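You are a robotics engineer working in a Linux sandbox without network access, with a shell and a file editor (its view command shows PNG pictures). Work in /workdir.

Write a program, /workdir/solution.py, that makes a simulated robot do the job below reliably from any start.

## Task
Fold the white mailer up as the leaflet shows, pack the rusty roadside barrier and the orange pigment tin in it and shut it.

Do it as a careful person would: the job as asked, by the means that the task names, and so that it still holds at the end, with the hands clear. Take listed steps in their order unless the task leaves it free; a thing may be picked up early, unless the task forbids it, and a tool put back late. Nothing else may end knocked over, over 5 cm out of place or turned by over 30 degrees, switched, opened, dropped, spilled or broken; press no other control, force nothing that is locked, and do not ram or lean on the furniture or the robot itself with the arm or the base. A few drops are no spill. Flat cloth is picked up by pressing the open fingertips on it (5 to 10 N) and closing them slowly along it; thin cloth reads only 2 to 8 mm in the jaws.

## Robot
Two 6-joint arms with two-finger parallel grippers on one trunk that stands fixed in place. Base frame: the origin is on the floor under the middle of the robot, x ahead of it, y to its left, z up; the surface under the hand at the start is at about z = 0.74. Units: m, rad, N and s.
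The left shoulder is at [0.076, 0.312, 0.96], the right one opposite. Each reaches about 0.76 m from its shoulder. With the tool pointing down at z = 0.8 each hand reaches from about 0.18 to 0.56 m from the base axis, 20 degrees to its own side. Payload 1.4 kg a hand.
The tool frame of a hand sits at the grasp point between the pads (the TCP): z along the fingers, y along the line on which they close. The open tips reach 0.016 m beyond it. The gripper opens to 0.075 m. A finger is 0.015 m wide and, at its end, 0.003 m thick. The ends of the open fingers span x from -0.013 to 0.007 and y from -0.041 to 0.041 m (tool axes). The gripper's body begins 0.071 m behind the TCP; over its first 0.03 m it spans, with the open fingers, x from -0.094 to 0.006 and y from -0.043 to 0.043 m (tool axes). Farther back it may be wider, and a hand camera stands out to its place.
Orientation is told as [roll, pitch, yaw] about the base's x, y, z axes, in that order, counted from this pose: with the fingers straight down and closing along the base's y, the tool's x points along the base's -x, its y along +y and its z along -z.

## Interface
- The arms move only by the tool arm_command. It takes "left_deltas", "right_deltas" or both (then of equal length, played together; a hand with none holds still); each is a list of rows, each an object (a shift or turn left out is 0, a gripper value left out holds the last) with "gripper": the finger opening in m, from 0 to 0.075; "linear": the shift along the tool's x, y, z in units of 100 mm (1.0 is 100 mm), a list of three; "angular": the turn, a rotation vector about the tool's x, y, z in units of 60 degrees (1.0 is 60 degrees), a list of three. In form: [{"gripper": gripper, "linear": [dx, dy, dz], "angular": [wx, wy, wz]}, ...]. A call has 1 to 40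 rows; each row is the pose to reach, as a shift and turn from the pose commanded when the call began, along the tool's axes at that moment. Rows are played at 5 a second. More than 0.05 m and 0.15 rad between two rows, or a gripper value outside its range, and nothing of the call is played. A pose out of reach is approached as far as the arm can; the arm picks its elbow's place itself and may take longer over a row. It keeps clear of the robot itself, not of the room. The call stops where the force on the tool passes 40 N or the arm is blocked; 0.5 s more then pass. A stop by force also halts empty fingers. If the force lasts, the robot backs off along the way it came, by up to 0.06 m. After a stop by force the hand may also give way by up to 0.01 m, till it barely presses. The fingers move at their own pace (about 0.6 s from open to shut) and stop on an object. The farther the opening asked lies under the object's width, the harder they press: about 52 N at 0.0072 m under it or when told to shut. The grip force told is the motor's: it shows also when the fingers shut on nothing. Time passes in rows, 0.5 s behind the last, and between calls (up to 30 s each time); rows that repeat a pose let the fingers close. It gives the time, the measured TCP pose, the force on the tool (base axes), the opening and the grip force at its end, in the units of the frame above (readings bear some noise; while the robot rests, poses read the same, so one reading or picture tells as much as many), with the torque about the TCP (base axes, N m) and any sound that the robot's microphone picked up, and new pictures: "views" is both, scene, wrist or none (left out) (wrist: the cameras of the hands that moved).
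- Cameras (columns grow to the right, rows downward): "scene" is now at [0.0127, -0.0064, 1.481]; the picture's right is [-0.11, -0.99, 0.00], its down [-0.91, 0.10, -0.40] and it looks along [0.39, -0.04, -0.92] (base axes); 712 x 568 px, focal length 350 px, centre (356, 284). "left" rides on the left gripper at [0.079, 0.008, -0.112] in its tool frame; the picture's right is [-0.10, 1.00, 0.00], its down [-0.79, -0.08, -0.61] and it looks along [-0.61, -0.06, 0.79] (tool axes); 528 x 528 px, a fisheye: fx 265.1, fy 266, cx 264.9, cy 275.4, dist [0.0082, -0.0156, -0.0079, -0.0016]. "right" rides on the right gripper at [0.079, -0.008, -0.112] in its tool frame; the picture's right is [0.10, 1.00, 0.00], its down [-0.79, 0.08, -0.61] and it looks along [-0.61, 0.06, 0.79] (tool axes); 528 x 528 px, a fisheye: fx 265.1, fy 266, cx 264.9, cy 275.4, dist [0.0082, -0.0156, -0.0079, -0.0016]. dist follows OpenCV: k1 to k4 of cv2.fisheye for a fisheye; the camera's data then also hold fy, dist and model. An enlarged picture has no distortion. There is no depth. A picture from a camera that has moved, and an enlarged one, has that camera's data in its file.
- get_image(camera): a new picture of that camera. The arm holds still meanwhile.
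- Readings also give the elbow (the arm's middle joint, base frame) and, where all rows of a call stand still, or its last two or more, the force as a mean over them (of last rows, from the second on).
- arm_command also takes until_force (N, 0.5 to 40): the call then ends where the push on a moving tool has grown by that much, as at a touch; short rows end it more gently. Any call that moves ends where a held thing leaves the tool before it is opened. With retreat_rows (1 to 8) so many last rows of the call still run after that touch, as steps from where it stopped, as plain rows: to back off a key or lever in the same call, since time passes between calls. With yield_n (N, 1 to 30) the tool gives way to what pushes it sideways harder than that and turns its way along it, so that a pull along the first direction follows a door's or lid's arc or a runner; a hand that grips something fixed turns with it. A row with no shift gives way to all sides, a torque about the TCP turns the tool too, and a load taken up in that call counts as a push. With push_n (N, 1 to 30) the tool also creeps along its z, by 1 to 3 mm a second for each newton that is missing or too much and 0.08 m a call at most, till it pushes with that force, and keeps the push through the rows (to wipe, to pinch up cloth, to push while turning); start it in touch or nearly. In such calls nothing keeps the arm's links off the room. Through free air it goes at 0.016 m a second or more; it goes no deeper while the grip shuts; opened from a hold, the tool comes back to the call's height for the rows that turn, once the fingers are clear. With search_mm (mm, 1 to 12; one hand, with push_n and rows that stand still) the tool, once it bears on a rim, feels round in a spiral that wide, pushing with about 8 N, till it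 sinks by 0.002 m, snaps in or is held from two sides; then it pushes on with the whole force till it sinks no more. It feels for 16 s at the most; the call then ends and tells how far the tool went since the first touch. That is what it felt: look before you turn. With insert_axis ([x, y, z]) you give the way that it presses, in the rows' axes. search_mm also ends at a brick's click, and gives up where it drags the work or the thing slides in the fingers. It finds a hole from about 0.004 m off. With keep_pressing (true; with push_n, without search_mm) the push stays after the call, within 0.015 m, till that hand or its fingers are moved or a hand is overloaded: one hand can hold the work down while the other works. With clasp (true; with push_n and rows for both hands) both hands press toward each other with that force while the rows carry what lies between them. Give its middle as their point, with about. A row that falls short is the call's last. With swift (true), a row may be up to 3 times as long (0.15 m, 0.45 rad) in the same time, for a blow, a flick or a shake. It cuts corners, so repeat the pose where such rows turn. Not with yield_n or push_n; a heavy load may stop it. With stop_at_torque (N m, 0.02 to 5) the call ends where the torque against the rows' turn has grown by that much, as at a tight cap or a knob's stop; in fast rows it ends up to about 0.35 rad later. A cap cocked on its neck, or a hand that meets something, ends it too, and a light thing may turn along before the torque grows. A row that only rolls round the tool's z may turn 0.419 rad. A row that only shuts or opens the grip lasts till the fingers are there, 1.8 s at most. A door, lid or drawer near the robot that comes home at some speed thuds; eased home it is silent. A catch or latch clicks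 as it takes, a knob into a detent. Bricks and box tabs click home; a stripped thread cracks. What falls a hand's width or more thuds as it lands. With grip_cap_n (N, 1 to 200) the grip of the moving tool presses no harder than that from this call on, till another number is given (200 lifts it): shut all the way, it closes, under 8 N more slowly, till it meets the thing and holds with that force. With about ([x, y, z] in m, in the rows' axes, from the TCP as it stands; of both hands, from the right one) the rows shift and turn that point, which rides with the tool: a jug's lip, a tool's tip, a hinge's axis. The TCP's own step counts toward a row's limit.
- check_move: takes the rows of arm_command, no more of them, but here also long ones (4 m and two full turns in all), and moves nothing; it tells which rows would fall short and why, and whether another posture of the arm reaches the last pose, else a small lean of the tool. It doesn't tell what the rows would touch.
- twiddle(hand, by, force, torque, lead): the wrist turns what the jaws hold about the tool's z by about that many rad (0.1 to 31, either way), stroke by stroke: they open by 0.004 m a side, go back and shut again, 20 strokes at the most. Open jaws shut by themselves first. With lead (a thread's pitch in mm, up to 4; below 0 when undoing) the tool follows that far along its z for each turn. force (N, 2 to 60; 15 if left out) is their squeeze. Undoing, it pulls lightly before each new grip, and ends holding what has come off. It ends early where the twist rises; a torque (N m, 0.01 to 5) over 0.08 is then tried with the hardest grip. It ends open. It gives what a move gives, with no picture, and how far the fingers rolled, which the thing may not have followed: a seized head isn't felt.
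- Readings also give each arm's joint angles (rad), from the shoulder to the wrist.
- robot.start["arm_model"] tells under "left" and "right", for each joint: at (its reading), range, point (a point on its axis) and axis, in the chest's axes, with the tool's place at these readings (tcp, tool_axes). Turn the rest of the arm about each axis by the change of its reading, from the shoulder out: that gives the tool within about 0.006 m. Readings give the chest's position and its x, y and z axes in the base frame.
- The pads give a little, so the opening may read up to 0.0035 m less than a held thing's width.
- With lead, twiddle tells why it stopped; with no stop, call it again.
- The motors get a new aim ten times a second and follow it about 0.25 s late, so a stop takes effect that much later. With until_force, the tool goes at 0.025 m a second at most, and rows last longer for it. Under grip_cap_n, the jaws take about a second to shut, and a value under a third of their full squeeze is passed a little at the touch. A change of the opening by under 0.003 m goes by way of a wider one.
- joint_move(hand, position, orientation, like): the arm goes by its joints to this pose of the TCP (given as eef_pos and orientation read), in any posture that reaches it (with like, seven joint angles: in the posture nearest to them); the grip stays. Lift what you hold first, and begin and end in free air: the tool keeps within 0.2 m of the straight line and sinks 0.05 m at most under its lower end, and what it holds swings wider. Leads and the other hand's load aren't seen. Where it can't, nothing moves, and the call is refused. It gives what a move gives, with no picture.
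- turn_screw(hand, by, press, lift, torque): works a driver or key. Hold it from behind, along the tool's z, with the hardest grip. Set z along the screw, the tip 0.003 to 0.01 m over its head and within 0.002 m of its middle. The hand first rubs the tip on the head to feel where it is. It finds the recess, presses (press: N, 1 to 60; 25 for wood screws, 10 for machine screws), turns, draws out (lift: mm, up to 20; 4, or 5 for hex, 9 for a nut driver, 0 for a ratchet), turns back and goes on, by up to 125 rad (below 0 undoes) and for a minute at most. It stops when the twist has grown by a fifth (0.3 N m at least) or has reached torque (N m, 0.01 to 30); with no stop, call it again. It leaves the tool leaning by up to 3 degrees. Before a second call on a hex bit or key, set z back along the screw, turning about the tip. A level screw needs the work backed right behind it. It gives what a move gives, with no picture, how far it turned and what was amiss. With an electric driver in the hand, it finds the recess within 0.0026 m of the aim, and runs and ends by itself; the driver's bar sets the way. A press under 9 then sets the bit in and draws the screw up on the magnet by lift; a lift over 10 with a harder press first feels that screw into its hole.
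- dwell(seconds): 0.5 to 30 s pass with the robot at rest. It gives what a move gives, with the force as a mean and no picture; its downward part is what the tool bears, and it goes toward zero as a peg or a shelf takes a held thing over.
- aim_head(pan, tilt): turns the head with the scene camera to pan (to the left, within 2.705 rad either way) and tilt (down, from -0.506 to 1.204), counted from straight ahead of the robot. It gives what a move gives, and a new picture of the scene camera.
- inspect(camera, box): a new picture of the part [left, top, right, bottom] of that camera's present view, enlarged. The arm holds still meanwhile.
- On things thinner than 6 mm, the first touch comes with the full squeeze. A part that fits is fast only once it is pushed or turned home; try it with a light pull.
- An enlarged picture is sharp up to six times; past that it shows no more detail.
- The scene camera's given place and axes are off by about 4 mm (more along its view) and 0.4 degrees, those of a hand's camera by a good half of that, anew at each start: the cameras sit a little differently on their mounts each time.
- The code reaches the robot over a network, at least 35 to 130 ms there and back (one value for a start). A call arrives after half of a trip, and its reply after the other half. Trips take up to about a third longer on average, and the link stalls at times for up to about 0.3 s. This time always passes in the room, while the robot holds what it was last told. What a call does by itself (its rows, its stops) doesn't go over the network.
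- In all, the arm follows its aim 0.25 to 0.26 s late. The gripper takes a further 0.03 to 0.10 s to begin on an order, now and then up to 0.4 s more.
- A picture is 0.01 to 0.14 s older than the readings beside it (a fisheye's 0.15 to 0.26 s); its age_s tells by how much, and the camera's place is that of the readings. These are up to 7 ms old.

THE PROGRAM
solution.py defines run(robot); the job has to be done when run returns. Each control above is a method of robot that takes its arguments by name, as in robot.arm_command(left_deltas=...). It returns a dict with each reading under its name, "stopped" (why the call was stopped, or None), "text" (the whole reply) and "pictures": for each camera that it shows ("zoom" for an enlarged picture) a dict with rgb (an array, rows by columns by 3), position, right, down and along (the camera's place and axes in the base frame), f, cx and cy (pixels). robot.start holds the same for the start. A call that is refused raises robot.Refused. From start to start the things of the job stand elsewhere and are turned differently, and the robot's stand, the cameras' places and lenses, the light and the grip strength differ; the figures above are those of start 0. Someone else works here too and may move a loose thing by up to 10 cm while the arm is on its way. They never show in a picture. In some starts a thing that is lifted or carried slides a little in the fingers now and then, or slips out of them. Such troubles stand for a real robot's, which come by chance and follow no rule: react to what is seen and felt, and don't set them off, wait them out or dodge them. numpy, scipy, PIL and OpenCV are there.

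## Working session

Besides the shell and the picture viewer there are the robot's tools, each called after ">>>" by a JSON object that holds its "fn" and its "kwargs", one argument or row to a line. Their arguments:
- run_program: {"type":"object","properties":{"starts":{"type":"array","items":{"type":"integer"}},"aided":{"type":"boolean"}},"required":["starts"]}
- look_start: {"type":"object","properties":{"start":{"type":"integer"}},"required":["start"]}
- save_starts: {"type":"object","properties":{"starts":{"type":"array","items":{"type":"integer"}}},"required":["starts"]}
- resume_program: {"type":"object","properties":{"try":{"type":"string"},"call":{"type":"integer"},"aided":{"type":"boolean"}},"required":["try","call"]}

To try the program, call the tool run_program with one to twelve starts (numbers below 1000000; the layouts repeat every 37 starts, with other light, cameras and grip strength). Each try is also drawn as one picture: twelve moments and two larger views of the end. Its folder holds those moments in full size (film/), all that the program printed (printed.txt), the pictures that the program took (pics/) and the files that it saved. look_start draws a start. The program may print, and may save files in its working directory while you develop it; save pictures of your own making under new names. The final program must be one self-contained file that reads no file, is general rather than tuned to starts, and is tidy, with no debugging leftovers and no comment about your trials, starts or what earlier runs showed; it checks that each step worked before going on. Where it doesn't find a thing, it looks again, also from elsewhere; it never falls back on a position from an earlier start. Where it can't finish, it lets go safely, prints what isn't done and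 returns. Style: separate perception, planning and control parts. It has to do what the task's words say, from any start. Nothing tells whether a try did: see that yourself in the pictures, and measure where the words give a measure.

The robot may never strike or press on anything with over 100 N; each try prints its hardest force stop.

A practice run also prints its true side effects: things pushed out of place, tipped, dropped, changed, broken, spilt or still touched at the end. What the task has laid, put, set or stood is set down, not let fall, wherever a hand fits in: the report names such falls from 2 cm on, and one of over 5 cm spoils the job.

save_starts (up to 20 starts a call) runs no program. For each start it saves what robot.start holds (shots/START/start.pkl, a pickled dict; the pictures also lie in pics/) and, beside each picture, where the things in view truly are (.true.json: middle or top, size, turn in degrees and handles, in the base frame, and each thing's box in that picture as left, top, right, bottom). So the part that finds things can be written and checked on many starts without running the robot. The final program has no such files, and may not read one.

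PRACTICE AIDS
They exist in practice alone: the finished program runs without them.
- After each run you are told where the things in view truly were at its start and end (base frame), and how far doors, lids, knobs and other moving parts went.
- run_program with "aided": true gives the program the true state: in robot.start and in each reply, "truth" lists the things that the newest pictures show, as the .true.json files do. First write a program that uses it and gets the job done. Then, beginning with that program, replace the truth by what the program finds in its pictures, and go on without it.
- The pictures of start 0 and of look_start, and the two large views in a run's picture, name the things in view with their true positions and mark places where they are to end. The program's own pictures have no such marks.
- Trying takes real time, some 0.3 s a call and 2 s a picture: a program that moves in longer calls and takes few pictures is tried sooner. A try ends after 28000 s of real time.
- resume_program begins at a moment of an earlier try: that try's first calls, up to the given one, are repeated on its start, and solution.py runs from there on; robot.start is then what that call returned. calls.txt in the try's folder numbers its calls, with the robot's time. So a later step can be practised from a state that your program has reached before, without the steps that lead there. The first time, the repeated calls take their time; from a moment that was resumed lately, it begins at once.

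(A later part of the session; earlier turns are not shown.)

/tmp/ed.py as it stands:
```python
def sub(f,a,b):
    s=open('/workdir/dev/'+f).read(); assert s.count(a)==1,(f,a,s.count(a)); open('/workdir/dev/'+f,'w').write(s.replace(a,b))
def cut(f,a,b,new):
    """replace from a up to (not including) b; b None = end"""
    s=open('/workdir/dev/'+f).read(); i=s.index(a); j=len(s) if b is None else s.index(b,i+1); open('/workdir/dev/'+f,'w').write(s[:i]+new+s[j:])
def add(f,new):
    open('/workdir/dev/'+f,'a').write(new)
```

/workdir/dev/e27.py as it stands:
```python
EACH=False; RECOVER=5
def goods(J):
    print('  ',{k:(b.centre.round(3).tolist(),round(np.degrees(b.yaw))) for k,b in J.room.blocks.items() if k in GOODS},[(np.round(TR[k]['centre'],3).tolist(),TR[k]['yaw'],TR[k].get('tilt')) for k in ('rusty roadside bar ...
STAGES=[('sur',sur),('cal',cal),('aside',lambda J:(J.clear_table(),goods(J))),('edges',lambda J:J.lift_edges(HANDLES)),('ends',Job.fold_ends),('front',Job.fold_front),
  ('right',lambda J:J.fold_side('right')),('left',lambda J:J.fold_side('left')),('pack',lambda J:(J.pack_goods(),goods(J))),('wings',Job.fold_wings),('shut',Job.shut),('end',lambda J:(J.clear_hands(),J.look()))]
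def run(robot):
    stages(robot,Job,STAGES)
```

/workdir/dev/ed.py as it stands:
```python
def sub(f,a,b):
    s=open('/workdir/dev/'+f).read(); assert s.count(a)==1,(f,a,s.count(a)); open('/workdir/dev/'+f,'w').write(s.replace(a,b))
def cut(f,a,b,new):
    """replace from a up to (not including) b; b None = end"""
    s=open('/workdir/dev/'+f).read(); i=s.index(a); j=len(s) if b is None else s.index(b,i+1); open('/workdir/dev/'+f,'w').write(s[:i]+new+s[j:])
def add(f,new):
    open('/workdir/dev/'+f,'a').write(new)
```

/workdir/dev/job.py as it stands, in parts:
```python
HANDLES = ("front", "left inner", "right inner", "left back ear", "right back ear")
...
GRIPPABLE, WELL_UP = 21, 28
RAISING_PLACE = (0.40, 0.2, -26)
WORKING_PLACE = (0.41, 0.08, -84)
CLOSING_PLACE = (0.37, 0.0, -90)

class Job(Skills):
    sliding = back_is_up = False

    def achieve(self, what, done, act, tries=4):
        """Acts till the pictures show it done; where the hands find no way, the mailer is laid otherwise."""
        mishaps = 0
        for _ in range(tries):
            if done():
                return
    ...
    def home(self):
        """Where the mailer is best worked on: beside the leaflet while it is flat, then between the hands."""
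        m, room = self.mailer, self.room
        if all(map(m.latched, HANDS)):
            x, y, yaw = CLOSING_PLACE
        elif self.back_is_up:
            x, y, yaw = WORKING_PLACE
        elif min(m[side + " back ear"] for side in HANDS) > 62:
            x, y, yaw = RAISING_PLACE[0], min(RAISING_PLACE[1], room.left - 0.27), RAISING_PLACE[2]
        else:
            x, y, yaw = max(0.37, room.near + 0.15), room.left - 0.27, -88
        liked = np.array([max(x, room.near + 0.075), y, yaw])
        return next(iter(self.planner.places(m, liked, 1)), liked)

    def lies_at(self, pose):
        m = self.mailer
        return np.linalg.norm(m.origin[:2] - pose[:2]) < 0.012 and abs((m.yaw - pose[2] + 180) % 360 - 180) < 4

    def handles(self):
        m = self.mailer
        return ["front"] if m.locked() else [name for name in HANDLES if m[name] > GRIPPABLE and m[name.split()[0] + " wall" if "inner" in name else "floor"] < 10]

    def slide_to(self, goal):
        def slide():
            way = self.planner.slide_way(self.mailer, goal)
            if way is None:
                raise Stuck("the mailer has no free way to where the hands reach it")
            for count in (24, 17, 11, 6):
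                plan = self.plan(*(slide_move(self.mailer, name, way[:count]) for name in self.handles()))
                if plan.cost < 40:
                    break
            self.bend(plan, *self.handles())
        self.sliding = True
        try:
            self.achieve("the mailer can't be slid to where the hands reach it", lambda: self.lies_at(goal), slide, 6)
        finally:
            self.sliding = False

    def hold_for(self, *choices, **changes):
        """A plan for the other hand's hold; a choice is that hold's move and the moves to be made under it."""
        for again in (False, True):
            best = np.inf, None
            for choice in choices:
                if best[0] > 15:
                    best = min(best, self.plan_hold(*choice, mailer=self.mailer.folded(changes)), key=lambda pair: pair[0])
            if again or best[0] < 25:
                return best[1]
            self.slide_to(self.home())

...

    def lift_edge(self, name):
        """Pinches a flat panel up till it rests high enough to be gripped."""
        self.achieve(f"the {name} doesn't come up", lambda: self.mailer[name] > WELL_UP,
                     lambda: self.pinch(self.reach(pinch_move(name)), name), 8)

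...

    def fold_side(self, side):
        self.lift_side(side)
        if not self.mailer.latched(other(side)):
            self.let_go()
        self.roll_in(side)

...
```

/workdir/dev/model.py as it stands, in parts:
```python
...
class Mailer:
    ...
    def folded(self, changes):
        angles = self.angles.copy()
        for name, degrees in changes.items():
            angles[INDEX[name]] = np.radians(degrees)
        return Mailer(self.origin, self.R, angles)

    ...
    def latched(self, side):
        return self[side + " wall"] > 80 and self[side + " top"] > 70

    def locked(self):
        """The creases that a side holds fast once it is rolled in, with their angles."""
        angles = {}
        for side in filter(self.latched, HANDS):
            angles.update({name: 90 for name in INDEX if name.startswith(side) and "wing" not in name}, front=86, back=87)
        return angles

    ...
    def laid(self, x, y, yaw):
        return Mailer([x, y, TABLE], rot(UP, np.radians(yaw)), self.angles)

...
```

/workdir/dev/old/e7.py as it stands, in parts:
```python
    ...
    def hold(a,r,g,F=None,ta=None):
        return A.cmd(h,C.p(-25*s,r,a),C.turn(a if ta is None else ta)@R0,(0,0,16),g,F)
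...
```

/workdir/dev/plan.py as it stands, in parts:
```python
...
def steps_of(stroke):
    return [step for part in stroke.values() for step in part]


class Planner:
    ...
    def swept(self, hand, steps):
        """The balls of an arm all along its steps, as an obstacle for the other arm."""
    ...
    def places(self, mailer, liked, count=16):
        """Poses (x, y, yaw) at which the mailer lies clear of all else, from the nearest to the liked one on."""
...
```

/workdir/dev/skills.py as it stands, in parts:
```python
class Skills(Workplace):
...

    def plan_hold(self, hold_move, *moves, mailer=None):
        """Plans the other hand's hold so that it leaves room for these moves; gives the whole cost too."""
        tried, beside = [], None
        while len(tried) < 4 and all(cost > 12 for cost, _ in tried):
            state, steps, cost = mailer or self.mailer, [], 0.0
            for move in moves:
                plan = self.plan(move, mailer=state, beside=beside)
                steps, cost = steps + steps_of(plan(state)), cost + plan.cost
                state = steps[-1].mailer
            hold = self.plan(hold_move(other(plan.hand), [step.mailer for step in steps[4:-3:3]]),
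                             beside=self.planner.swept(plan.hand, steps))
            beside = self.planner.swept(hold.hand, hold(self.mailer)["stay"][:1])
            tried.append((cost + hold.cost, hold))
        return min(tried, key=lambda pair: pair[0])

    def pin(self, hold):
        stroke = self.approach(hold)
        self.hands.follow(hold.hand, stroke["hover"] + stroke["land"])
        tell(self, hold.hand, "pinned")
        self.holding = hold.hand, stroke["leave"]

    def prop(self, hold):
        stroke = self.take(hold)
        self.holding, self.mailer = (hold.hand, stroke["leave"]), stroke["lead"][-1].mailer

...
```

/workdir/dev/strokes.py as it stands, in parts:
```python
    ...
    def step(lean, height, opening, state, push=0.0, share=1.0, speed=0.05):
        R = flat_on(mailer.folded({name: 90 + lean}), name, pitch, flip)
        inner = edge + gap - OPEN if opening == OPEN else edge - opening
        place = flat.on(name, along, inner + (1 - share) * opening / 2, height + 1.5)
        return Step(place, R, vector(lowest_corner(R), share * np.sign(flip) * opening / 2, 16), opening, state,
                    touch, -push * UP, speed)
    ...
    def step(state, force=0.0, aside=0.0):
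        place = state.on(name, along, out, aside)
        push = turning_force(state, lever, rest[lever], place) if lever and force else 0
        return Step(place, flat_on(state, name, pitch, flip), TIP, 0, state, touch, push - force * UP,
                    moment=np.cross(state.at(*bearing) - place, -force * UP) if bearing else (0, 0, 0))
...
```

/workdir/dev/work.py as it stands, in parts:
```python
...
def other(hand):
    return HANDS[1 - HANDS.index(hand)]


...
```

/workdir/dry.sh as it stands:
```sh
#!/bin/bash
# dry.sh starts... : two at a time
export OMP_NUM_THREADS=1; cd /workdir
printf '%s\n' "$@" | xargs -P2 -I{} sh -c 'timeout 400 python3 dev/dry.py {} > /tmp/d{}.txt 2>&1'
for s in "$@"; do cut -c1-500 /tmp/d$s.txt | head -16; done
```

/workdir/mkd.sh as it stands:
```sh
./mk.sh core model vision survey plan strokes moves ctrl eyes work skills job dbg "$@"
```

```bash
cd /workdir; cat > /tmp/p.py <<'E'
from ed import *
cut('job.py','WORKING_PLACE = (','class Job','''WORKING_PLACE = (0.42, 0.08, -79)
SECOND_PLACE = (0.44, 0.03, -96)
CLOSING_PLACE = (0.38, 0.03, -102)


''')
sub('job.py','''        elif self.back_is_up:''','''        elif m.locked():
            x, y, yaw = SECOND_PLACE
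        elif self.back_is_up:''')
cut('job.py','''        return ["front"] if m.locked()''','    def slide_to','''        bases = {"front": "floor", "left inner": "left wall", "right inner": "right wall"}
        return ["front"] if m.locked() else [name for name in HANDLES if m[name] > GRIPPABLE and m[bases.get(name, "back")] < 10]

''')
sub('job.py','''    def fold_side(self, side):
''','''    def fold_side(self, side):
        if self.mailer.latched(other(side)):
            self.slide_to(self.home())
''')
sub('skills.py','''        self.holding = hold.hand, stroke["leave"]

    def prop''','''        self.holding = hold.hand, stroke["leave"]
        if stroke["hover"][0].opening > 0 and self.hands[hold.hand].width < 1:
            raise Astray

    def prop''')
E
PYTHONPATH=dev python3 /tmp/p.py; sed -i 's/RECOVER=5/RECOVER=7/' dev/e27.py; ./mkd.sh e27; time ./dry.sh 7 16 19 8 | sed 's/ cpu, /,/'
```

```text
#7 table [ 0.2  -0.28  0.57]  @291,370,-86
 aside: barrier:R0 tin:R0 [1s,44s]
 edges: ^Rback ear:L0 ^Rback ear:L0 ^Lback ear:L0 ^Lback ear:L0 ^Rinner:L0 ^Rinner:L0 >(0.37,0.32,-87) Rinner:L0 ^front:L4 ^front:L4 ^Linner:L3 ^Linner:L1 [15s,247s]
 ends: Lback ear:L0 Rback ear:L4 >(0.37,0.27,-10) Lback ear:L0 Lback ear:L0 Rback ear:L2 [21s,321s]
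 front: >(0.37,0.09,-94) front:L3 Rinner:R0 floor:R0 front wall:L1 Lfront ear:L0 Rfront ear:L1 [32s,444s]
 right: floor:L7 Rinner:R2 Lback ear:L0 Rroll:R120   !! STUCK no hand can get at the right roll
  !! again
>(0.42,0.08,-79) front:L0 Lback ear:L0 Rroll:R0 [65s,558s]
 left: >(0.44,0.03,-95) front:L0 Rwall:R5 Linner:L7 Lroll:L0 [79s,646s]
 pack: >(0.38,0.03,-102) front:L0 barrier:R3 tin:R3 [82s,719s]
 wings: Lwing:L1 Rwing:R0 front:R0 Lwing:L0 front:L0 Rwing:R6 [86s,827s]
 shut: flap:R2 back wall:R124   !! STUCK no hand can get at the back wall
  !! again
>(0.36,0.03,-109) front:L0 back wall:R0 flap:L0 lid:L0 [109s,935s]
 end: [109s,942s]
#16 table [ 0.16 -0.33  0.57]  @311,281,-60
 aside: barrier:R6 tin:R2 [1s,43s]
 edges: ^Rinner:L0 ^Rinner:L0 ^Lback ear:L0 ^Lback ear:L0 ^Rback ear:L0 ^Rback ear:L0 ^front:L0 ^front:L0 ^Linner:L11 >(0.37,0.30,-88) Rinner:L1 ^Linner:L0 [15s,257s]
 ends: Lback ear:L0 Rback ear:L4 >(0.40,0.27,-15) Lback ear:L0 Lback ear:L0 Lback ear:L1 [23s,330s]
 front: >(0.38,0.06,-84) front:L6 floor:R1 front wall:L0 Lfront ear:L0 Rfront ear:R2 [32s,446s]
 right: floor:L2 Rinner:R1 Lback ear:L1 Rroll:R6 [44s,536s]
 left: >(0.44,0.03,-96) front:L0 Rwall:R4 Linner:L7 Lroll:L0 [63s,622s]
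 pack: >(0.38,0.03,-102) front:L0 barrier:R9 tin:R1 [68s,693s]
 wings: Lwing:L1 Rwing:R0 front:R0 Lwing:L0 front:L0 Rwing:R0 [74s,801s]
 shut: flap:R2 back wall:R0 flap:L0 lid:L0 [79s,878s]
 end: [79s,884s]
#19 table [ 0.21 -0.28  0.62]  @402,359,-80
 aside: barrier:R0 tin:R4 [1s,41s]
 edges: ^Rinner:L0 ^Rinner:L0 ^Linner:L0 ^Linner:L0 ^Lback ear:L0 ^Lback ear:L0 ^Rback ear:L0 ^Rback ear:L0 ^front:L7 ^front:L8 [10s,238s]
 ends: Lback ear:L1 Rback ear:L3 >(0.38,0.20,-33) front:L0 Lback ear:L0 Lback ear:L1 [16s,321s]
 front: >(0.42,0.08,-79) front:L0 floor:R1 front wall:L0 Lfront ear:L0 Rfront ear:R3 [23s,434s]
 right: floor:L4 Rinner:R1 Lback ear:L0 Rroll:R0 [31s,525s]
 left: >(0.44,0.03,-96) front:L0 front:R3 Linner:L3 Lroll:L0 [52s,614s]
 pack: >(0.38,0.03,-102) front:L0 barrier:R2 tin:R2 [55s,688s]
 wings: Lwing:L1 Rwing:R0 front:R0 Lwing:L0 front:L0 Rwing:R7 [60s,798s]
 shut: flap:R2 back wall:R0 flap:L0 lid:L0 [63s,874s]
 end: [63s,879s]
#8 table [ 0.31 -0.38  0.52]  @495,218,-67
 aside: barrier:R0 tin:R0 [1s,41s]
 edges: ^Linner:L0 ^Linner:L0 ^Lback ear:L5 ^Lback ear:L5 ^front:L7 ^front:L7 ^Rinner:L10 ^Rinner:L10 ^Rback ear:L12 ^Rback ear:L12 [13s,256s]
 ends: Lback ear:L6 >(0.46,0.25,-88) front:L0 Rback ear:L5 >(0.40,0.20,-26) front:L0 Lback ear:L0 Lback ear:L0 [22s,354s]
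 front: >(0.42,0.08,-79) front:L0 floor:R1 front wall:L0 Lfront ear:L0 Rfront ear:R3 [28s,467s]
 right: floor:L7 Rinner:R1 Lback ear:L0 Rroll:R0 [35s,559s]
 left: >(0.44,0.03,-96) front:L0 front:R5 Linner:L3 Lroll:L0 [61s,648s]
 pack: >(0.39,0.03,-102) front:L0 barrier:R2 tin:R1 [66s,727s]
 wings: Lwing:L1 Rwing:R0 front:R0 Lwing:L1 front:L0 Rwing:R0 [70s,837s]
 shut: flap:R2 back wall:R0 flap:L0 lid:L0 [74s,909s]
 end: [74s,914s]
real	3m4.352s
user	4m54.443s
sys	0m27.253s
```

```bash
cd /workdir; cat > /tmp/p.py <<'E'
from ed import *
cut('job.py','    def hold_for(self','    def lift_edge(self, name)','''    def where_best(self, weigh, good):
        """What weigh(mailer) gives, as a cost and a plan; where the mailer lies badly for it, it is slid elsewhere first."""
        cost, plan = weigh(self.mailer)
        for _ in range(2):
            if cost < good or not self.handles():
                break
            best = min(cost, 100) - 5, None
            for pose in self.planner.places(self.mailer, self.home()):
                if best[0] > good / 2 and not self.lies_at(pose):
                    best = min(best, (weigh(self.mailer.laid(*pose))[0], pose), key=lambda pair: pair[0])
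            if best[1] is None:
                break
            self.slide_to(best[1])
            cost, plan = weigh(self.mailer)
        return plan

    def reach(self, *moves, good=15):
        """A plan for one of these moves."""
        def weigh(mailer):
            plan = self.plan(*moves, mailer=mailer)
            return plan.cost, plan
        return self.where_best(weigh, good)

    def hold_for(self, *choices, **changes):
        """A plan for the other hand's hold; a choice is that hold's move and the moves to be made under it."""
        def weigh(mailer):
            best = np.inf, None
            for choice in choices:
                if best[0] > 15:
                    best = min(best, self.plan_hold(mailer, changes, *choice), key=lambda pair: pair[0])
            return best
        return self.where_best(weigh, 28)

''')
cut('skills.py','    def plan_hold(','    def pin(','''    def plan_hold(self, mailer, changes, hold_move, *moves):
        """Plans the other hand's hold, which makes these changes, so that it leaves room for these moves.

        Gives the whole cost and the plan for the hold.
        """
        tried, beside = [], None
        while len(tried) < 4 and all(cost > 12 for cost, _ in tried):
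            state, steps, cost = mailer.folded(changes), [], 0.0
            for move in moves:
                plan = self.plan(move, mailer=state, beside=beside)
                steps, cost = steps + steps_of(plan(state)), cost + plan.cost
                state = steps[-1].mailer
            hold = self.plan(hold_move(other(plan.hand), [step.mailer for step in steps[4:-3:3]]), mailer=mailer,
                             beside=self.planner.swept(plan.hand, steps))
            tried.append((cost + hold.cost, hold))
            if beside is None and cost >= 100:
                break
            beside = self.planner.swept(hold.hand, hold(mailer)["stay"][:1])
        return min(tried, key=lambda pair: pair[0])

''')
E
PYTHONPATH=dev python3 /tmp/p.py; ./mkd.sh e27; time ./dry.sh 7 13 | sed 's/ cpu, /,/'
```

```text
#7 table [ 0.2  -0.28  0.57]  @291,370,-86
 aside: barrier:R0 tin:R0 [1s,44s]
 edges: ^Rback ear:L0 ^Rback ear:L0 ^Lback ear:L0 ^Lback ear:L0 ^Rinner:L0 ^Rinner:L0 >(0.37,0.32,-87) Rinner:L0 ^front:L4 ^front:L4 ^Linner:L3 ^Linner:L1 [15s,247s]
 ends: Lback ear:L0 Rback ear:L4 >(0.37,0.27,-10) Lback ear:L0 Lback ear:L0 Rback ear:L2 [24s,321s]
 front: >(0.37,0.09,-94) front:L1 Rinner:R2 floor:R0 front wall:L1 Lfront ear:L0 Rfront ear:L1 [42s,445s]
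 right: floor:L4 Rinner:R2 >(0.37,0.10,-81) front:L0 Lback ear:L7 Rroll:R9 [124s,540s]
 left: >(0.44,0.03,-95) front:L0 front:R7 Linner:L4 Lroll:L0 [147s,629s]
 pack: >(0.38,0.03,-102) front:L0 barrier:R3 tin:R2 [151s,703s]
 wings: Lwing:L1 Rwing:R0 front:R0 Lwing:L0 front:L0 Rwing:R6 [156s,815s]
 shut: flap:R2 >(0.36,0.03,-109) front:L0 back wall:R0 flap:L0 lid:L0 [177s,921s]
 end: [177s,927s]
#13 table [ 0.21 -0.43  0.47]  @441,172,-101
 aside: barrier:R0 [1s,23s]
 edges: ^Linner:L0 ^Linner:L0 ^Rinner:L0 ^Rinner:L0 ^Lback ear:L1 ^Lback ear:L1 ^Rback ear:L2 ^Rback ear:L2 ^front:R10 ^front:R11 [10s,238s]
 ends: Lback ear:L1 Rback ear:L3 >(0.40,0.20,-26) front:L0 Lback ear:L0 Lback ear:L0 [14s,327s]
 front: >(0.41,0.08,-81) front:L0 floor:R1 front wall:L0 Lfront ear:L0 Rfront ear:R3 [19s,440s]
 right: floor:L2 Rinner:R1 Lback ear:L0 Rroll:R0 [27s,530s]
 left: >(0.44,0.03,-96) front:L0 Rwall:R6 Linner:L4 Lroll:L0 [43s,617s]
 pack: >(0.38,0.03,-102) front:L0 barrier:R2 tin:R2 [49s,692s]
 wings: Lwing:L1 Rwing:R0 front:R0 Lwing:L0 front:L0 Rwing:R0 [55s,802s]
 shut: flap:R2 back wall:R0 flap:L0 lid:L0 [60s,875s]
 end: [60s,883s]
real	2m57.759s
user	3m32.359s
sys	0m23.606s
```

>>> {"fn": "run_program", "kwargs": {
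  "starts": [0,1,2,4,6,7,8,13,16,19],
  "aided": true
}}

```text
start 0: the program ran to its end; ended at 814 s after 364 calls; force stops 0; side effects: none; picture: runs/063_start0/film.png
truly, at the start (base frame, m): white mailer middle [0.445, 0.142, 0.741], turned -52.0 degrees; rusty roadside barrier middle [0.484, -0.181, 0.752], turned 99.0 degrees; white mailer inside top [0.448, 0.144, 0.743], turned -52.0 degrees; orange pigment tin middle [0.58, -0.167, 0.749], turned 85.0 degrees; green rag middle [0.427, -0.524, 0.761], its own corners [[0.432, -0.464, 0.742], [0.345, -0.499, 0.742], [0.502, -0.503, 0.764], [0.529, -0.512, 0.741]], 24% lying open; white mailer left inner wall middle [0.32, 0.301, 0.741], turned to 0.0 degrees (shut 90.0, open 0.0); white mailer left wall top middle [0.342, 0.273, 0.741], turned to 0.0 degrees (shut 90.0, open 0.0); white mailer left back ear middle [0.442, 0.295, 0.741], turned to 0.0 degrees (shut 90.0, open 0.0); white mailer left lid wing middle [0.523, 0.345, 0.741], turned to 0.0 degrees (shut 90.0, open 0.0); white mailer left outer wall middle [0.364, 0.245, 0.741], turned to 0.0 degrees (shut 90.0, open 0.0); orange t-shirt middle [0.672, -0.572, 0.784], its own corners (two of the hem, then the upper outer ends) [[0.578, -0.581, 0.743], [0.682, -0.553, 0.742], [0.591, -0.701, 0.752], [0.603, -0.513, 0.741]], the middle of its top edge [0.782, -0.605, 0.745], 12% lying open; white mailer left front ear middle [0.296, 0.181, 0.741], turned to -0.0 degrees (shut 90.0, open 0.0); white mailer lid middle [0.592, 0.257, 0.741], turned to -0.0 degrees (shut 90.0, open 0.0); white mailer back wall middle [0.519, 0.2, 0.741], turned to -0.0 degrees (shut 90.0, open 0.0)
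truly, at the end (base frame, m): white mailer middle [0.297, 0.176, 0.741], turned -47.0 degrees; rusty roadside barrier middle [0.501, -0.27, 0.752], turned 17.0 degrees; white mailer inside top [0.3, 0.179, 0.743], turned -47.0 degrees; orange pigment tin middle [0.545, -0.344, 0.749], turned 100.0 degrees; white mailer front wall middle [0.234, 0.117, 0.763], turned to 41.2 degrees (shut 90.0, open 0.0); white mailer right front ear middle [0.318, 0.028, 0.762], turned to -0.0 degrees (shut 90.0, open 0.0); white mailer right outer wall middle [0.386, 0.08, 0.742], turned to 0.1 degrees (shut 90.0, open 0.0); white mailer left front ear middle [0.151, 0.208, 0.762], turned to 0.0 degrees (shut 90.0, open 0.0); white mailer right wall top middle [0.41, 0.054, 0.742], turned to -0.8 degrees (shut 90.0, open 0.0); white mailer back wall middle [0.366, 0.24, 0.742], turned to 0.1 degrees (shut 90.0, open 0.0); white mailer left outer wall middle [0.207, 0.272, 0.742], turned to 0.1 degrees (shut 90.0, open 0.0); white mailer right back ear middle [0.434, 0.164, 0.768], turned to 74.7 degrees (shut 90.0, open 0.0); white mailer right inner wall middle [0.432, 0.031, 0.757], turned to 30.2 degrees (shut 90.0, open 0.0); white mailer left back ear middle [0.298, 0.311, 0.769], turned to 83.9 degrees (shut 90.0, open 0.0); white mailer left wall top middle [0.183, 0.298, 0.742], turned to 0.7 degrees (shut 90.0, open 0.0); white mailer left inner wall middle [0.165, 0.317, 0.764], turned to 43.3 degrees (shut 90.0, open 0.0)
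truly, parts that move: white mailer left inner wall turns from 90 (shut) to 0 (open) degrees: 0 at the start, 0 to 93.4 on the way, 43.3 at the end; white mailer left wall top turns from 90 (shut) to 0 (open) degrees: 0 at the start, 0 to 10.3 on the way, 0.7 at the end; white mailer left back ear turns from 90 (shut) to 0 (open) degrees: 0 at the start, 0 to 131.2 on the way, 83.9 at the end; white mailer left lid wing turns from 90 (shut) to 0 (open) degrees: 0 at the start, 0 to 0.5 on the way, 0.4 at the end; white mailer left outer wall turns from 90 (shut) to 0 (open) degrees: 0 at the start, -0.3 to 0.5 on the way, 0.1 at the end; white mailer left front ear turns from 90 (shut) to 0 (open) degrees: -0 at the start, -0 to -0 on the way, 0 at the end; white mailer lid turns from 90 (shut) to 0 (open) degrees: -0 at the start, -1.6 to 0.4 on the way, -0.4 at the end; white mailer back wall turns from 90 (shut) to 0 (open) degrees: -0 at the start, -0.4 to 2.6 on the way, 0.1 at the end

start 1: the program ran to its end; ended at 1049 s after 444 calls; force stops 2, the hardest at 40 N; side effects: none; picture: runs/063_start1/film.png
truly, at the start (base frame, m): white mailer middle [0.375, 0.286, 0.741], turned -114.0 degrees; rusty roadside barrier middle [0.351, -0.204, 0.752], turned 20.0 degrees; white mailer inside top [0.378, 0.284, 0.743], turned -114.0 degrees; orange pigment tin middle [0.37, -0.098, 0.749], turned 45.0 degrees; green rag middle [0.277, -0.424, 0.761], its own corners [[0.282, -0.364, 0.742], [0.195, -0.399, 0.742], [0.352, -0.403, 0.764], [0.379, -0.412, 0.741]], 24% lying open; white mailer front wall middle [0.289, 0.324, 0.741], turned to 0.0 degrees (shut 90.0, open 0.0); white mailer right front ear middle [0.24, 0.212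, 0.741], turned to -0.0 degrees (shut 90.0, open 0.0); orange t-shirt middle [0.522, -0.472, 0.784], its own corners (two of the hem, then the upper outer ends) [[0.428, -0.481, 0.743], [0.532, -0.453, 0.742], [0.441, -0.601, 0.752], [0.453, -0.413, 0.741]], the middle of its top edge [0.632, -0.505, 0.745], 12% lying open; white mailer right outer wall middle [0.321, 0.166, 0.741], turned to 0.0 degrees (shut 90.0, open 0.0); white mailer right wall top middle [0.307, 0.134, 0.741], turned to 0.0 degrees (shut 90.0, open 0.0); white mailer left front ear middle [0.34, 0.436, 0.741], turned to -0.0 degrees (shut 90.0, open 0.0); white mailer right inner wall middle [0.292, 0.101, 0.741], turned to 0.0 degrees (shut 90.0, open 0.0); white mailer back wall middle [0.461, 0.248, 0.741], turned to -0.0 degrees (shut 90.0, open 0.0); white mailer right back ear middle [0.409, 0.136, 0.741], turned to 0.0 degrees (shut 90.0, open 0.0); white mailer left outer wall middle [0.428, 0.406, 0.741], turned to 0.0 degrees (shut 90.0, open 0.0); white mailer left wall top middle [0.443, 0.438, 0.741], turned to 0.0 degrees (shut 90.0, open 0.0)
truly, at the end (base frame, m): white mailer middle [0.439, 0.14, 0.778], turned -64.0 degrees; rusty roadside barrier middle [0.323, -0.284, 0.752], turned -25.0 degrees; white mailer inside top [0.442, 0.142, 0.777], turned -64.0 degrees; orange pigment tin middle [0.447, -0.308, 0.749], turned 35.0 degrees; green rag middle [0.277, -0.424, 0.761], its own corners [[0.282, -0.364, 0.742], [0.195, -0.399, 0.742], [0.352, -0.403, 0.764], [0.379, -0.412, 0.741]], 24% lying open; white mailer left inner wall middle [0.363, 0.322, 0.793], turned to 33.3 degrees (shut 90.0, open 0.0); white mailer left wall top middle [0.366, 0.29, 0.779], turned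 to -0.0 degrees (shut 90.0, open 0.0); white mailer left outer wall middle [0.382, 0.258, 0.779], turned to 0.1 degrees (shut 90.0, open 0.0); white mailer left front ear middle [0.385, 0.226, 0.831], turned to 77.5 degrees (shut 90.0, open 0.0); orange t-shirt middle [0.522, -0.472, 0.784], its own corners (two of the hem, then the upper outer ends) [[0.428, -0.481, 0.743], [0.532, -0.453, 0.742], [0.441, -0.601, 0.752], [0.453, -0.413, 0.741]], the middle of its top edge [0.632, -0.505, 0.745], 12% lying open; white mailer left back ear middle [0.467, 0.266, 0.769], turned to 76.3 degrees (shut 90.0, open 0.0)
truly, parts that move: white mailer front wall turns from 90 (shut) to 0 (open) degrees: 0 at the start, 0 to 145.7 on the way, 80.5 at the end; white mailer right front ear turns from 90 (shut) to 0 (open) degrees: -0 at the start, -18.4 to 134 on the way, 77.6 at the end; white mailer right outer wall turns from 90 (shut) to 0 (open) degrees: 0 at the start, -0.2 to 90.4 on the way, 46.1 at the end; white mailer right wall top turns from 90 (shut) to 0 (open) degrees: 0 at the start, -0.1 to 41.4 on the way, 18.5 at the end; white mailer left front ear turns from 90 (shut) to 0 (open) degrees: -0 at the start, -18.3 to 140.2 on the way, 77.5 at the end; white mailer right inner wall turns from 90 (shut) to 0 (open) degrees: 0 at the start, -0.1 to 121 on the way, 72 at the end; white mailer back wall turns from 90 (shut) to 0 (open) degrees: -0 at the start, -0.1 to 87.7 on the way, 37 at the end; white mailer right back ear turns from 90 (shut) to 0 (open) degrees: 0 at the start, 0 to 97.7 on the way, 75.3 at the end

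start 2: the program ran to its end; ended at 663 s after 281 calls; force stops 1, the hardest at 40 N; side effects: none; picture: runs/063_start2/film.png
truly, at the start (base frame, m): white mailer middle [0.426, 0.18, 0.741], turned -42.0 degrees; rusty roadside barrier middle [0.4, -0.359, 0.752], turned 166.0 degrees; white mailer inside top [0.429, 0.183, 0.743], turned -42.0 degrees; orange pigment tin middle [0.401, -0.219, 0.749], turned 87.0 degrees; white mailer right front ear middle [0.454, 0.03, 0.741], turned to -0.0 degrees (shut 90.0, open 0.0); white mailer left inner wall middle [0.277, 0.317, 0.741], turned to 0.0 degrees (shut 90.0, open 0.0); white mailer left wall top middle [0.303, 0.293, 0.741], turned to 0.0 degrees (shut 90.0, open 0.0); white mailer left back ear middle [0.398, 0.331, 0.741], turned to 0.0 degrees (shut 90.0, open 0.0); white mailer left outer wall middle [0.329, 0.269, 0.741], turned to 0.0 degrees (shut 90.0, open 0.0); mailer leaflet middle [0.687, -0.216, 0.873], turned -95.0 degrees; white mailer front wall middle [0.363, 0.111, 0.741], turned to 0.0 degrees (shut 90.0, open 0.0); white mailer left lid wing middle [0.47, 0.394, 0.741], turned to 0.0 degrees (shut 90.0, open 0.0); white mailer right inner wall middle [0.576, 0.044, 0.741], turned to 0.0 degrees (shut 90.0, open 0.0); white mailer right wall top middle [0.549, 0.068, 0.741], turned to 0.0 degrees (shut 90.0, open 0.0); white mailer right outer wall middle [0.523, 0.092, 0.741], turned to 0.0 degrees (shut 90.0, open 0.0); white mailer left front ear middle [0.273, 0.194, 0.741], turned to -0.0 degrees (shut 90.0, open 0.0)
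truly, at the end (base frame, m): white mailer middle [0.377, 0.249, 0.742], turned -49.0 degrees; rusty roadside barrier middle [0.4, -0.359, 0.752], turned 166.0 degrees; white mailer inside top [0.38, 0.252, 0.743], turned -49.0 degrees; orange pigment tin middle [0.429, -0.298, 0.749], turned 89.0 degrees; white mailer right inner wall middle [0.507, 0.098, 0.754], turned to 22.6 degrees (shut 90.0, open 0.0); white mailer right wall top middle [0.486, 0.123, 0.742], turned to 0.3 degrees (shut 90.0, open 0.0); white mailer right outer wall middle [0.462, 0.15, 0.742], turned to -0.0 degrees (shut 90.0, open 0.0); white mailer right back ear middle [0.524, 0.22, 0.756], turned to 31.2 degrees (shut 90.0, open 0.0); white mailer right front ear middle [0.391, 0.1, 0.76], turned to -1.4 degrees (shut 90.0, open 0.0); white mailer right lid wing middle [0.591, 0.287, 0.742], turned to 0.2 degrees (shut 90.0, open 0.0); white mailer front wall middle [0.311, 0.192, 0.761], turned to 37.9 degrees (shut 90.0, open 0.0); white mailer back wall middle [0.448, 0.311, 0.742], turned to -0.0 degrees (shut 90.0, open 0.0); white mailer lid middle [0.518, 0.371, 0.742], turned to 0.0 degrees (shut 90.0, open 0.0); green rag middle [0.377, -0.574, 0.761], its own corners [[0.382, -0.514, 0.742], [0.295, -0.549, 0.742], [0.452, -0.553, 0.764], [0.479, -0.562, 0.741]], 24% lying open; white mailer left back ear middle [0.37, 0.398, 0.758], turned to 36.1 degrees (shut 90.0, open 0.0); white mailer left outer wall middle [0.291, 0.348, 0.742], turned to -0.0 degrees (shut 90.0, open 0.0)
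truly, parts that move: white mailer right front ear turns from 90 (shut) to 0 (open) degrees: -0 at the start, -1.5 to -0 on the way, -1.4 at the end; white mailer left inner wall turns from 90 (shut) to 0 (open) degrees: 0 at the start, -0.1 to 91.9 on the way, 42.4 at the end; white mailer left wall top turns from 90 (shut) to 0 (open) degrees: 0 at the start, 0 to 12.5 on the way, 0.8 at the end; white mailer left back ear turns from 90 (shut) to 0 (open) degrees: 0 at the start, 0 to 75.7 on the way, 36.1 at the end; white mailer left outer wall turns from 90 (shut) to 0 (open) degrees: 0 at the start, -0.2 to 0.5 on the way, -0 at the end; white mailer front wall turns from 90 (shut) to 0 (open) degrees: 0 at the start, 0 to 103.4 on the way, 37.9 at the end; white mailer left lid wing turns from 90 (shut) to 0 (open) degrees: 0 at the start, 0 to 0.5 on the way, 0.4 at the end; white mailer right inner wall turns from 90 (shut) to 0 (open) degrees: 0 at the start, -0.4 to 22.7 on the way, 22.6 at the end

start 4: the program ran to its end; ended at 1016 s after 479 calls; force stops 0; side effects: order box left back ear is still touched; picture: runs/063_start4/film.png
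truly, at the start (base frame, m): white mailer middle [0.443, 0.219, 0.741], turned -69.0 degrees; rusty roadside barrier middle [0.354, -0.042, 0.752], turned 0.0 degrees; white mailer inside top [0.446, 0.221, 0.743], turned -69.0 degrees; orange pigment tin middle [0.468, -0.136, 0.749], turned 5.0 degrees; green rag middle [0.377, -0.424, 0.761], its own corners [[0.382, -0.364, 0.742], [0.295, -0.399, 0.742], [0.452, -0.403, 0.764], [0.479, -0.412, 0.741]], 24% lying open; white mailer front wall middle [0.355, 0.185, 0.741], turned to 0.0 degrees (shut 90.0, open 0.0); white mailer left front ear middle [0.311, 0.299, 0.741], turned to -0.0 degrees (shut 90.0, open 0.0); white mailer right front ear middle [0.401, 0.071, 0.741], turned to -0.0 degrees (shut 90.0, open 0.0); white mailer left outer wall middle [0.395, 0.341, 0.741], turned to 0.0 degrees (shut 90.0, open 0.0); white mailer right outer wall middle [0.491, 0.097, 0.741], turned to 0.0 degrees (shut 90.0, open 0.0); white mailer left wall top middle [0.381, 0.375, 0.741], turned to 0.0 degrees (shut 90.0, open 0.0); white mailer right wall top middle [0.504, 0.064, 0.741], turned to 0.0 degrees (shut 90.0, open 0.0); white mailer left inner wall middle [0.369, 0.407, 0.741], turned to 0.0 degrees (shut 90.0, open 0.0); white mailer back wall middle [0.53, 0.254, 0.741], turned to -0.0 degrees (shut 90.0, open 0.0); white mailer right inner wall middle [0.517, 0.031, 0.741], turned to 0.0 degrees (shut 90.0, open 0.0); white mailer left back ear middle [0.484, 0.367, 0.741], turned to 0.0 degrees (shut 90.0, open 0.0)
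truly, at the end (base frame, m): white mailer middle [0.434, 0.079, 0.742], turned -90.0 degrees; rusty roadside barrier middle [0.347, -0.289, 0.752], turned -18.0 degrees; white mailer inside top [0.438, 0.079, 0.744], turned -90.0 degrees; orange pigment tin middle [0.548, -0.266, 0.749], turned -94.0 degrees; white mailer left back ear middle [0.468, 0.172, 0.773], turned to 94.9 degrees (shut 90.0, open 0.0); white mailer right inner wall middle [0.435, -0.028, 0.808], turned to 73.3 degrees (shut 90.0, open 0.0); white mailer left front ear middle [0.395, 0.18, 0.776], turned to 77.3 degrees (shut 90.0, open 0.0); white mailer left outer wall middle [0.434, 0.21, 0.742], turned to 0.8 degrees (shut 90.0, open 0.0); white mailer right front ear middle [0.397, -0.02, 0.777], turned to 81.7 degrees (shut 90.0, open 0.0); white mailer right wall top middle [0.435, -0.06, 0.797], turned to 40.6 degrees (shut 90.0, open 0.0); white mailer left lid wing middle [0.495, 0.191, 0.867], turned to 0.3 degrees (shut 90.0, open 0.0); white mailer right outer wall middle [0.435, -0.04, 0.768], turned to 51.5 degrees (shut 90.0, open 0.0); white mailer left wall top middle [0.433, 0.246, 0.742], turned to 0.3 degrees (shut 90.0, open 0.0); white mailer right back ear middle [0.469, -0.017, 0.774], turned to 87.1 degrees (shut 90.0, open 0.0); white mailer right lid wing middle [0.497, -0.032, 0.868], turned to -1.2 degrees (shut 90.0, open 0.0); white mailer back wall middle [0.496, 0.079, 0.775], turned to 90.1 degrees (shut 90.0, open 0.0)
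truly, parts that move: white mailer front wall turns from 90 (shut) to 0 (open) degrees: 0 at the start, 0 to 146.2 on the way, 82.9 at the end; white mailer left front ear turns from 90 (shut) to 0 (open) degrees: -0 at the start, -20.3 to 138.7 on the way, 77.3 at the end; white mailer right front ear turns from 90 (shut) to 0 (open) degrees: -0 at the start, -20.3 to 138.7 on the way, 81.7 at the end; white mailer left outer wall turns from 90 (shut) to 0 (open) degrees: 0 at the start, -0.2 to 0.9 on the way, 0.8 at the end; white mailer right outer wall turns from 90 (shut) to 0 (open) degrees: 0 at the start, -0.2 to 90.5 on the way, 51.5 at the end; white mailer left wall top turns from 90 (shut) to 0 (open) degrees: 0 at the start, 0 to 11.8 on the way, 0.3 at the end; white mailer right wall top turns from 90 (shut) to 0 (open) degrees: 0 at the start, -0.3 to 72.6 on the way, 40.6 at the end; white mailer left inner wall turns from 90 (shut) to 0 (open) degrees: 0 at the start, 0 to 92.8 on the way, 42.1 at the end

start 6: the program ran to its end; ended at 1657 s after 599 calls; force stops 0; side effects: none; picture: runs/063_start6/film.png
truly, at the start (base frame, m): white mailer middle [0.451, 0.191, 0.741], turned 10.0 degrees; rusty roadside barrier middle [0.282, -0.099, 0.752], turned -91.0 degrees; white mailer inside top [0.45, 0.195, 0.743], turned 10.0 degrees; orange pigment tin middle [0.309, -0.208, 0.749], turned 5.0 degrees; white mailer left back ear middle [0.314, 0.262, 0.741], turned to 0.0 degrees (shut 90.0, open 0.0); white mailer left outer wall middle [0.322, 0.169, 0.741], turned to 0.0 degrees (shut 90.0, open 0.0); white mailer back wall middle [0.435, 0.284, 0.741], turned to -0.0 degrees (shut 90.0, open 0.0);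 white mailer left wall top middle [0.287, 0.163, 0.741], turned to 0.0 degrees (shut 90.0, open 0.0); white mailer left lid wing middle [0.309, 0.357, 0.741], turned to 0.0 degrees (shut 90.0, open 0.0); white mailer left inner wall middle [0.252, 0.157, 0.741], turned to 0.0 degrees (shut 90.0, open 0.0); white mailer lid middle [0.419, 0.375, 0.741], turned to -0.0 degrees (shut 90.0, open 0.0); white mailer left front ear middle [0.346, 0.079, 0.741], turned to -0.0 degrees (shut 90.0, open 0.0); white mailer front wall middle [0.467, 0.099, 0.741], turned to 0.0 degrees (shut 90.0, open 0.0); white mailer right back ear middle [0.556, 0.303, 0.741], turned to 0.0 degrees (shut 90.0, open 0.0); white mailer tuck flap middle [0.404, 0.462, 0.741], turned to -0.0 degrees (shut 90.0, open 0.0); white mailer right outer wall middle [0.58, 0.214, 0.741], turned to 0.0 degrees (shut 90.0, open 0.0)
truly, at the end (base frame, m): white mailer middle [0.488, 0.224, 0.782], turned -42.0 degrees; rusty roadside barrier middle [0.304, -0.331, 0.752], turned -176.0 degrees; white mailer inside top [0.491, 0.227, 0.78], turned -42.0 degrees; orange pigment tin middle [0.291, -0.255, 0.749], turned -21.0 degrees; green rag middle [0.327, -0.474, 0.761], its own corners [[0.332, -0.413, 0.742], [0.245, -0.449, 0.742], [0.402, -0.453, 0.764], [0.429, -0.462, 0.741]], 24% lying open; white mailer left inner wall middle [0.354, 0.365, 0.799], turned to 42.3 degrees (shut 90.0, open 0.0); white mailer left wall top middle [0.364, 0.336, 0.782], turned to 0.1 degrees (shut 90.0, open 0.0); white mailer left front ear middle [0.402, 0.285, 0.844], turned to 69.8 degrees (shut 90.0, open 0.0); white mailer left outer wall middle [0.391, 0.312, 0.782], turned to 0.1 degrees (shut 90.0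, open 0.0); white mailer left back ear middle [0.465, 0.35, 0.769], turned to 75.9 degrees (shut 90.0, open 0.0); white mailer left lid wing middle [0.521, 0.427, 0.743], turned to 0.2 degrees (shut 90.0, open 0.0)
truly, parts that move: white mailer left back ear turns from 90 (shut) to 0 (open) degrees: 0 at the start, 0 to 94.8 on the way, 75.9 at the end; white mailer left outer wall turns from 90 (shut) to 0 (open) degrees: 0 at the start, -0.2 to 1.5 on the way, 0.1 at the end; white mailer back wall turns from 90 (shut) to 0 (open) degrees: -0 at the start, -0.6 to 89.4 on the way, 40.9 at the end; white mailer left wall top turns from 90 (shut) to 0 (open) degrees: 0 at the start, 0 to 10.9 on the way, 0.1 at the end; white mailer left lid wing turns from 90 (shut) to 0 (open) degrees: 0 at the start, 0 to 0.5 on the way, 0.2 at the end; white mailer left inner wall turns from 90 (shut) to 0 (open) degrees: 0 at the start, -0.1 to 93 on the way, 42.3 at the end; white mailer lid turns from 90 (shut) to 0 (open) degrees: -0 at the start, -1.1 to 0.6 on the way, -0.6 at the end; white mailer left front ear turns from 90 (shut) to 0 (open) degrees: -0 at the start, -21.6 to 128.4 on the way, 69.8 at the end

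start 7: the program ran to its end; ended at 1394 s after 523 calls; force stops 0; side effects: order box left back ear is still touched; picture: runs/063_start7/film.png
truly, at the start (base frame, m): white mailer middle [0.291, 0.37, 0.741], turned -86.0 degrees; rusty roadside barrier middle [0.319, -0.105, 0.752], turned -80.0 degrees; white mailer inside top [0.295, 0.37, 0.743], turned -86.0 degrees; orange pigment tin middle [0.299, 0.043, 0.749], turned -137.0 degrees; green rag middle [0.277, -0.374, 0.761], its own corners [[0.282, -0.313, 0.742], [0.195, -0.349, 0.742], [0.352, -0.353, 0.764], [0.379, -0.362, 0.741]], 24% lying open; white mailer right outer wall middle [0.3, 0.239, 0.741], turned to 0.0 degrees (shut 90.0, open 0.0); white mailer right front ear middle [0.207, 0.241, 0.741], turned to -0.0 degrees (shut 90.0, open 0.0); white mailer right wall top middle [0.302, 0.203, 0.741], turned to 0.0 degrees (shut 90.0, open 0.0); orange t-shirt middle [0.522, -0.422, 0.784], its own corners (two of the hem, then the upper outer ends) [[0.428, -0.43, 0.743], [0.533, -0.403, 0.742], [0.442, -0.551, 0.752], [0.453, -0.363, 0.741]], the middle of its top edge [0.632, -0.454, 0.745], 12% lying open; white mailer front wall middle [0.198, 0.364, 0.741], turned to 0.0 degrees (shut 90.0, open 0.0); white mailer right back ear middle [0.392, 0.253, 0.741], turned to 0.0 degrees (shut 90.0, open 0.0); white mailer right inner wall middle [0.304, 0.168, 0.741], turned to 0.0 degrees (shut 90.0, open 0.0); white mailer back wall middle [0.385, 0.375, 0.741], turned to -0.0 degrees (shut 90.0, open 0.0); white mailer left outer wall middle [0.283, 0.5, 0.741], turned to 0.0 degrees (shut 90.0, open 0.0); white mailer left front ear middle [0.191, 0.486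, 0.741], turned to -0.0 degrees (shut 90.0, open 0.0); white mailer right lid wing middle [0.485, 0.27, 0.741], turned to 0.0 degrees (shut 90.0, open 0.0)
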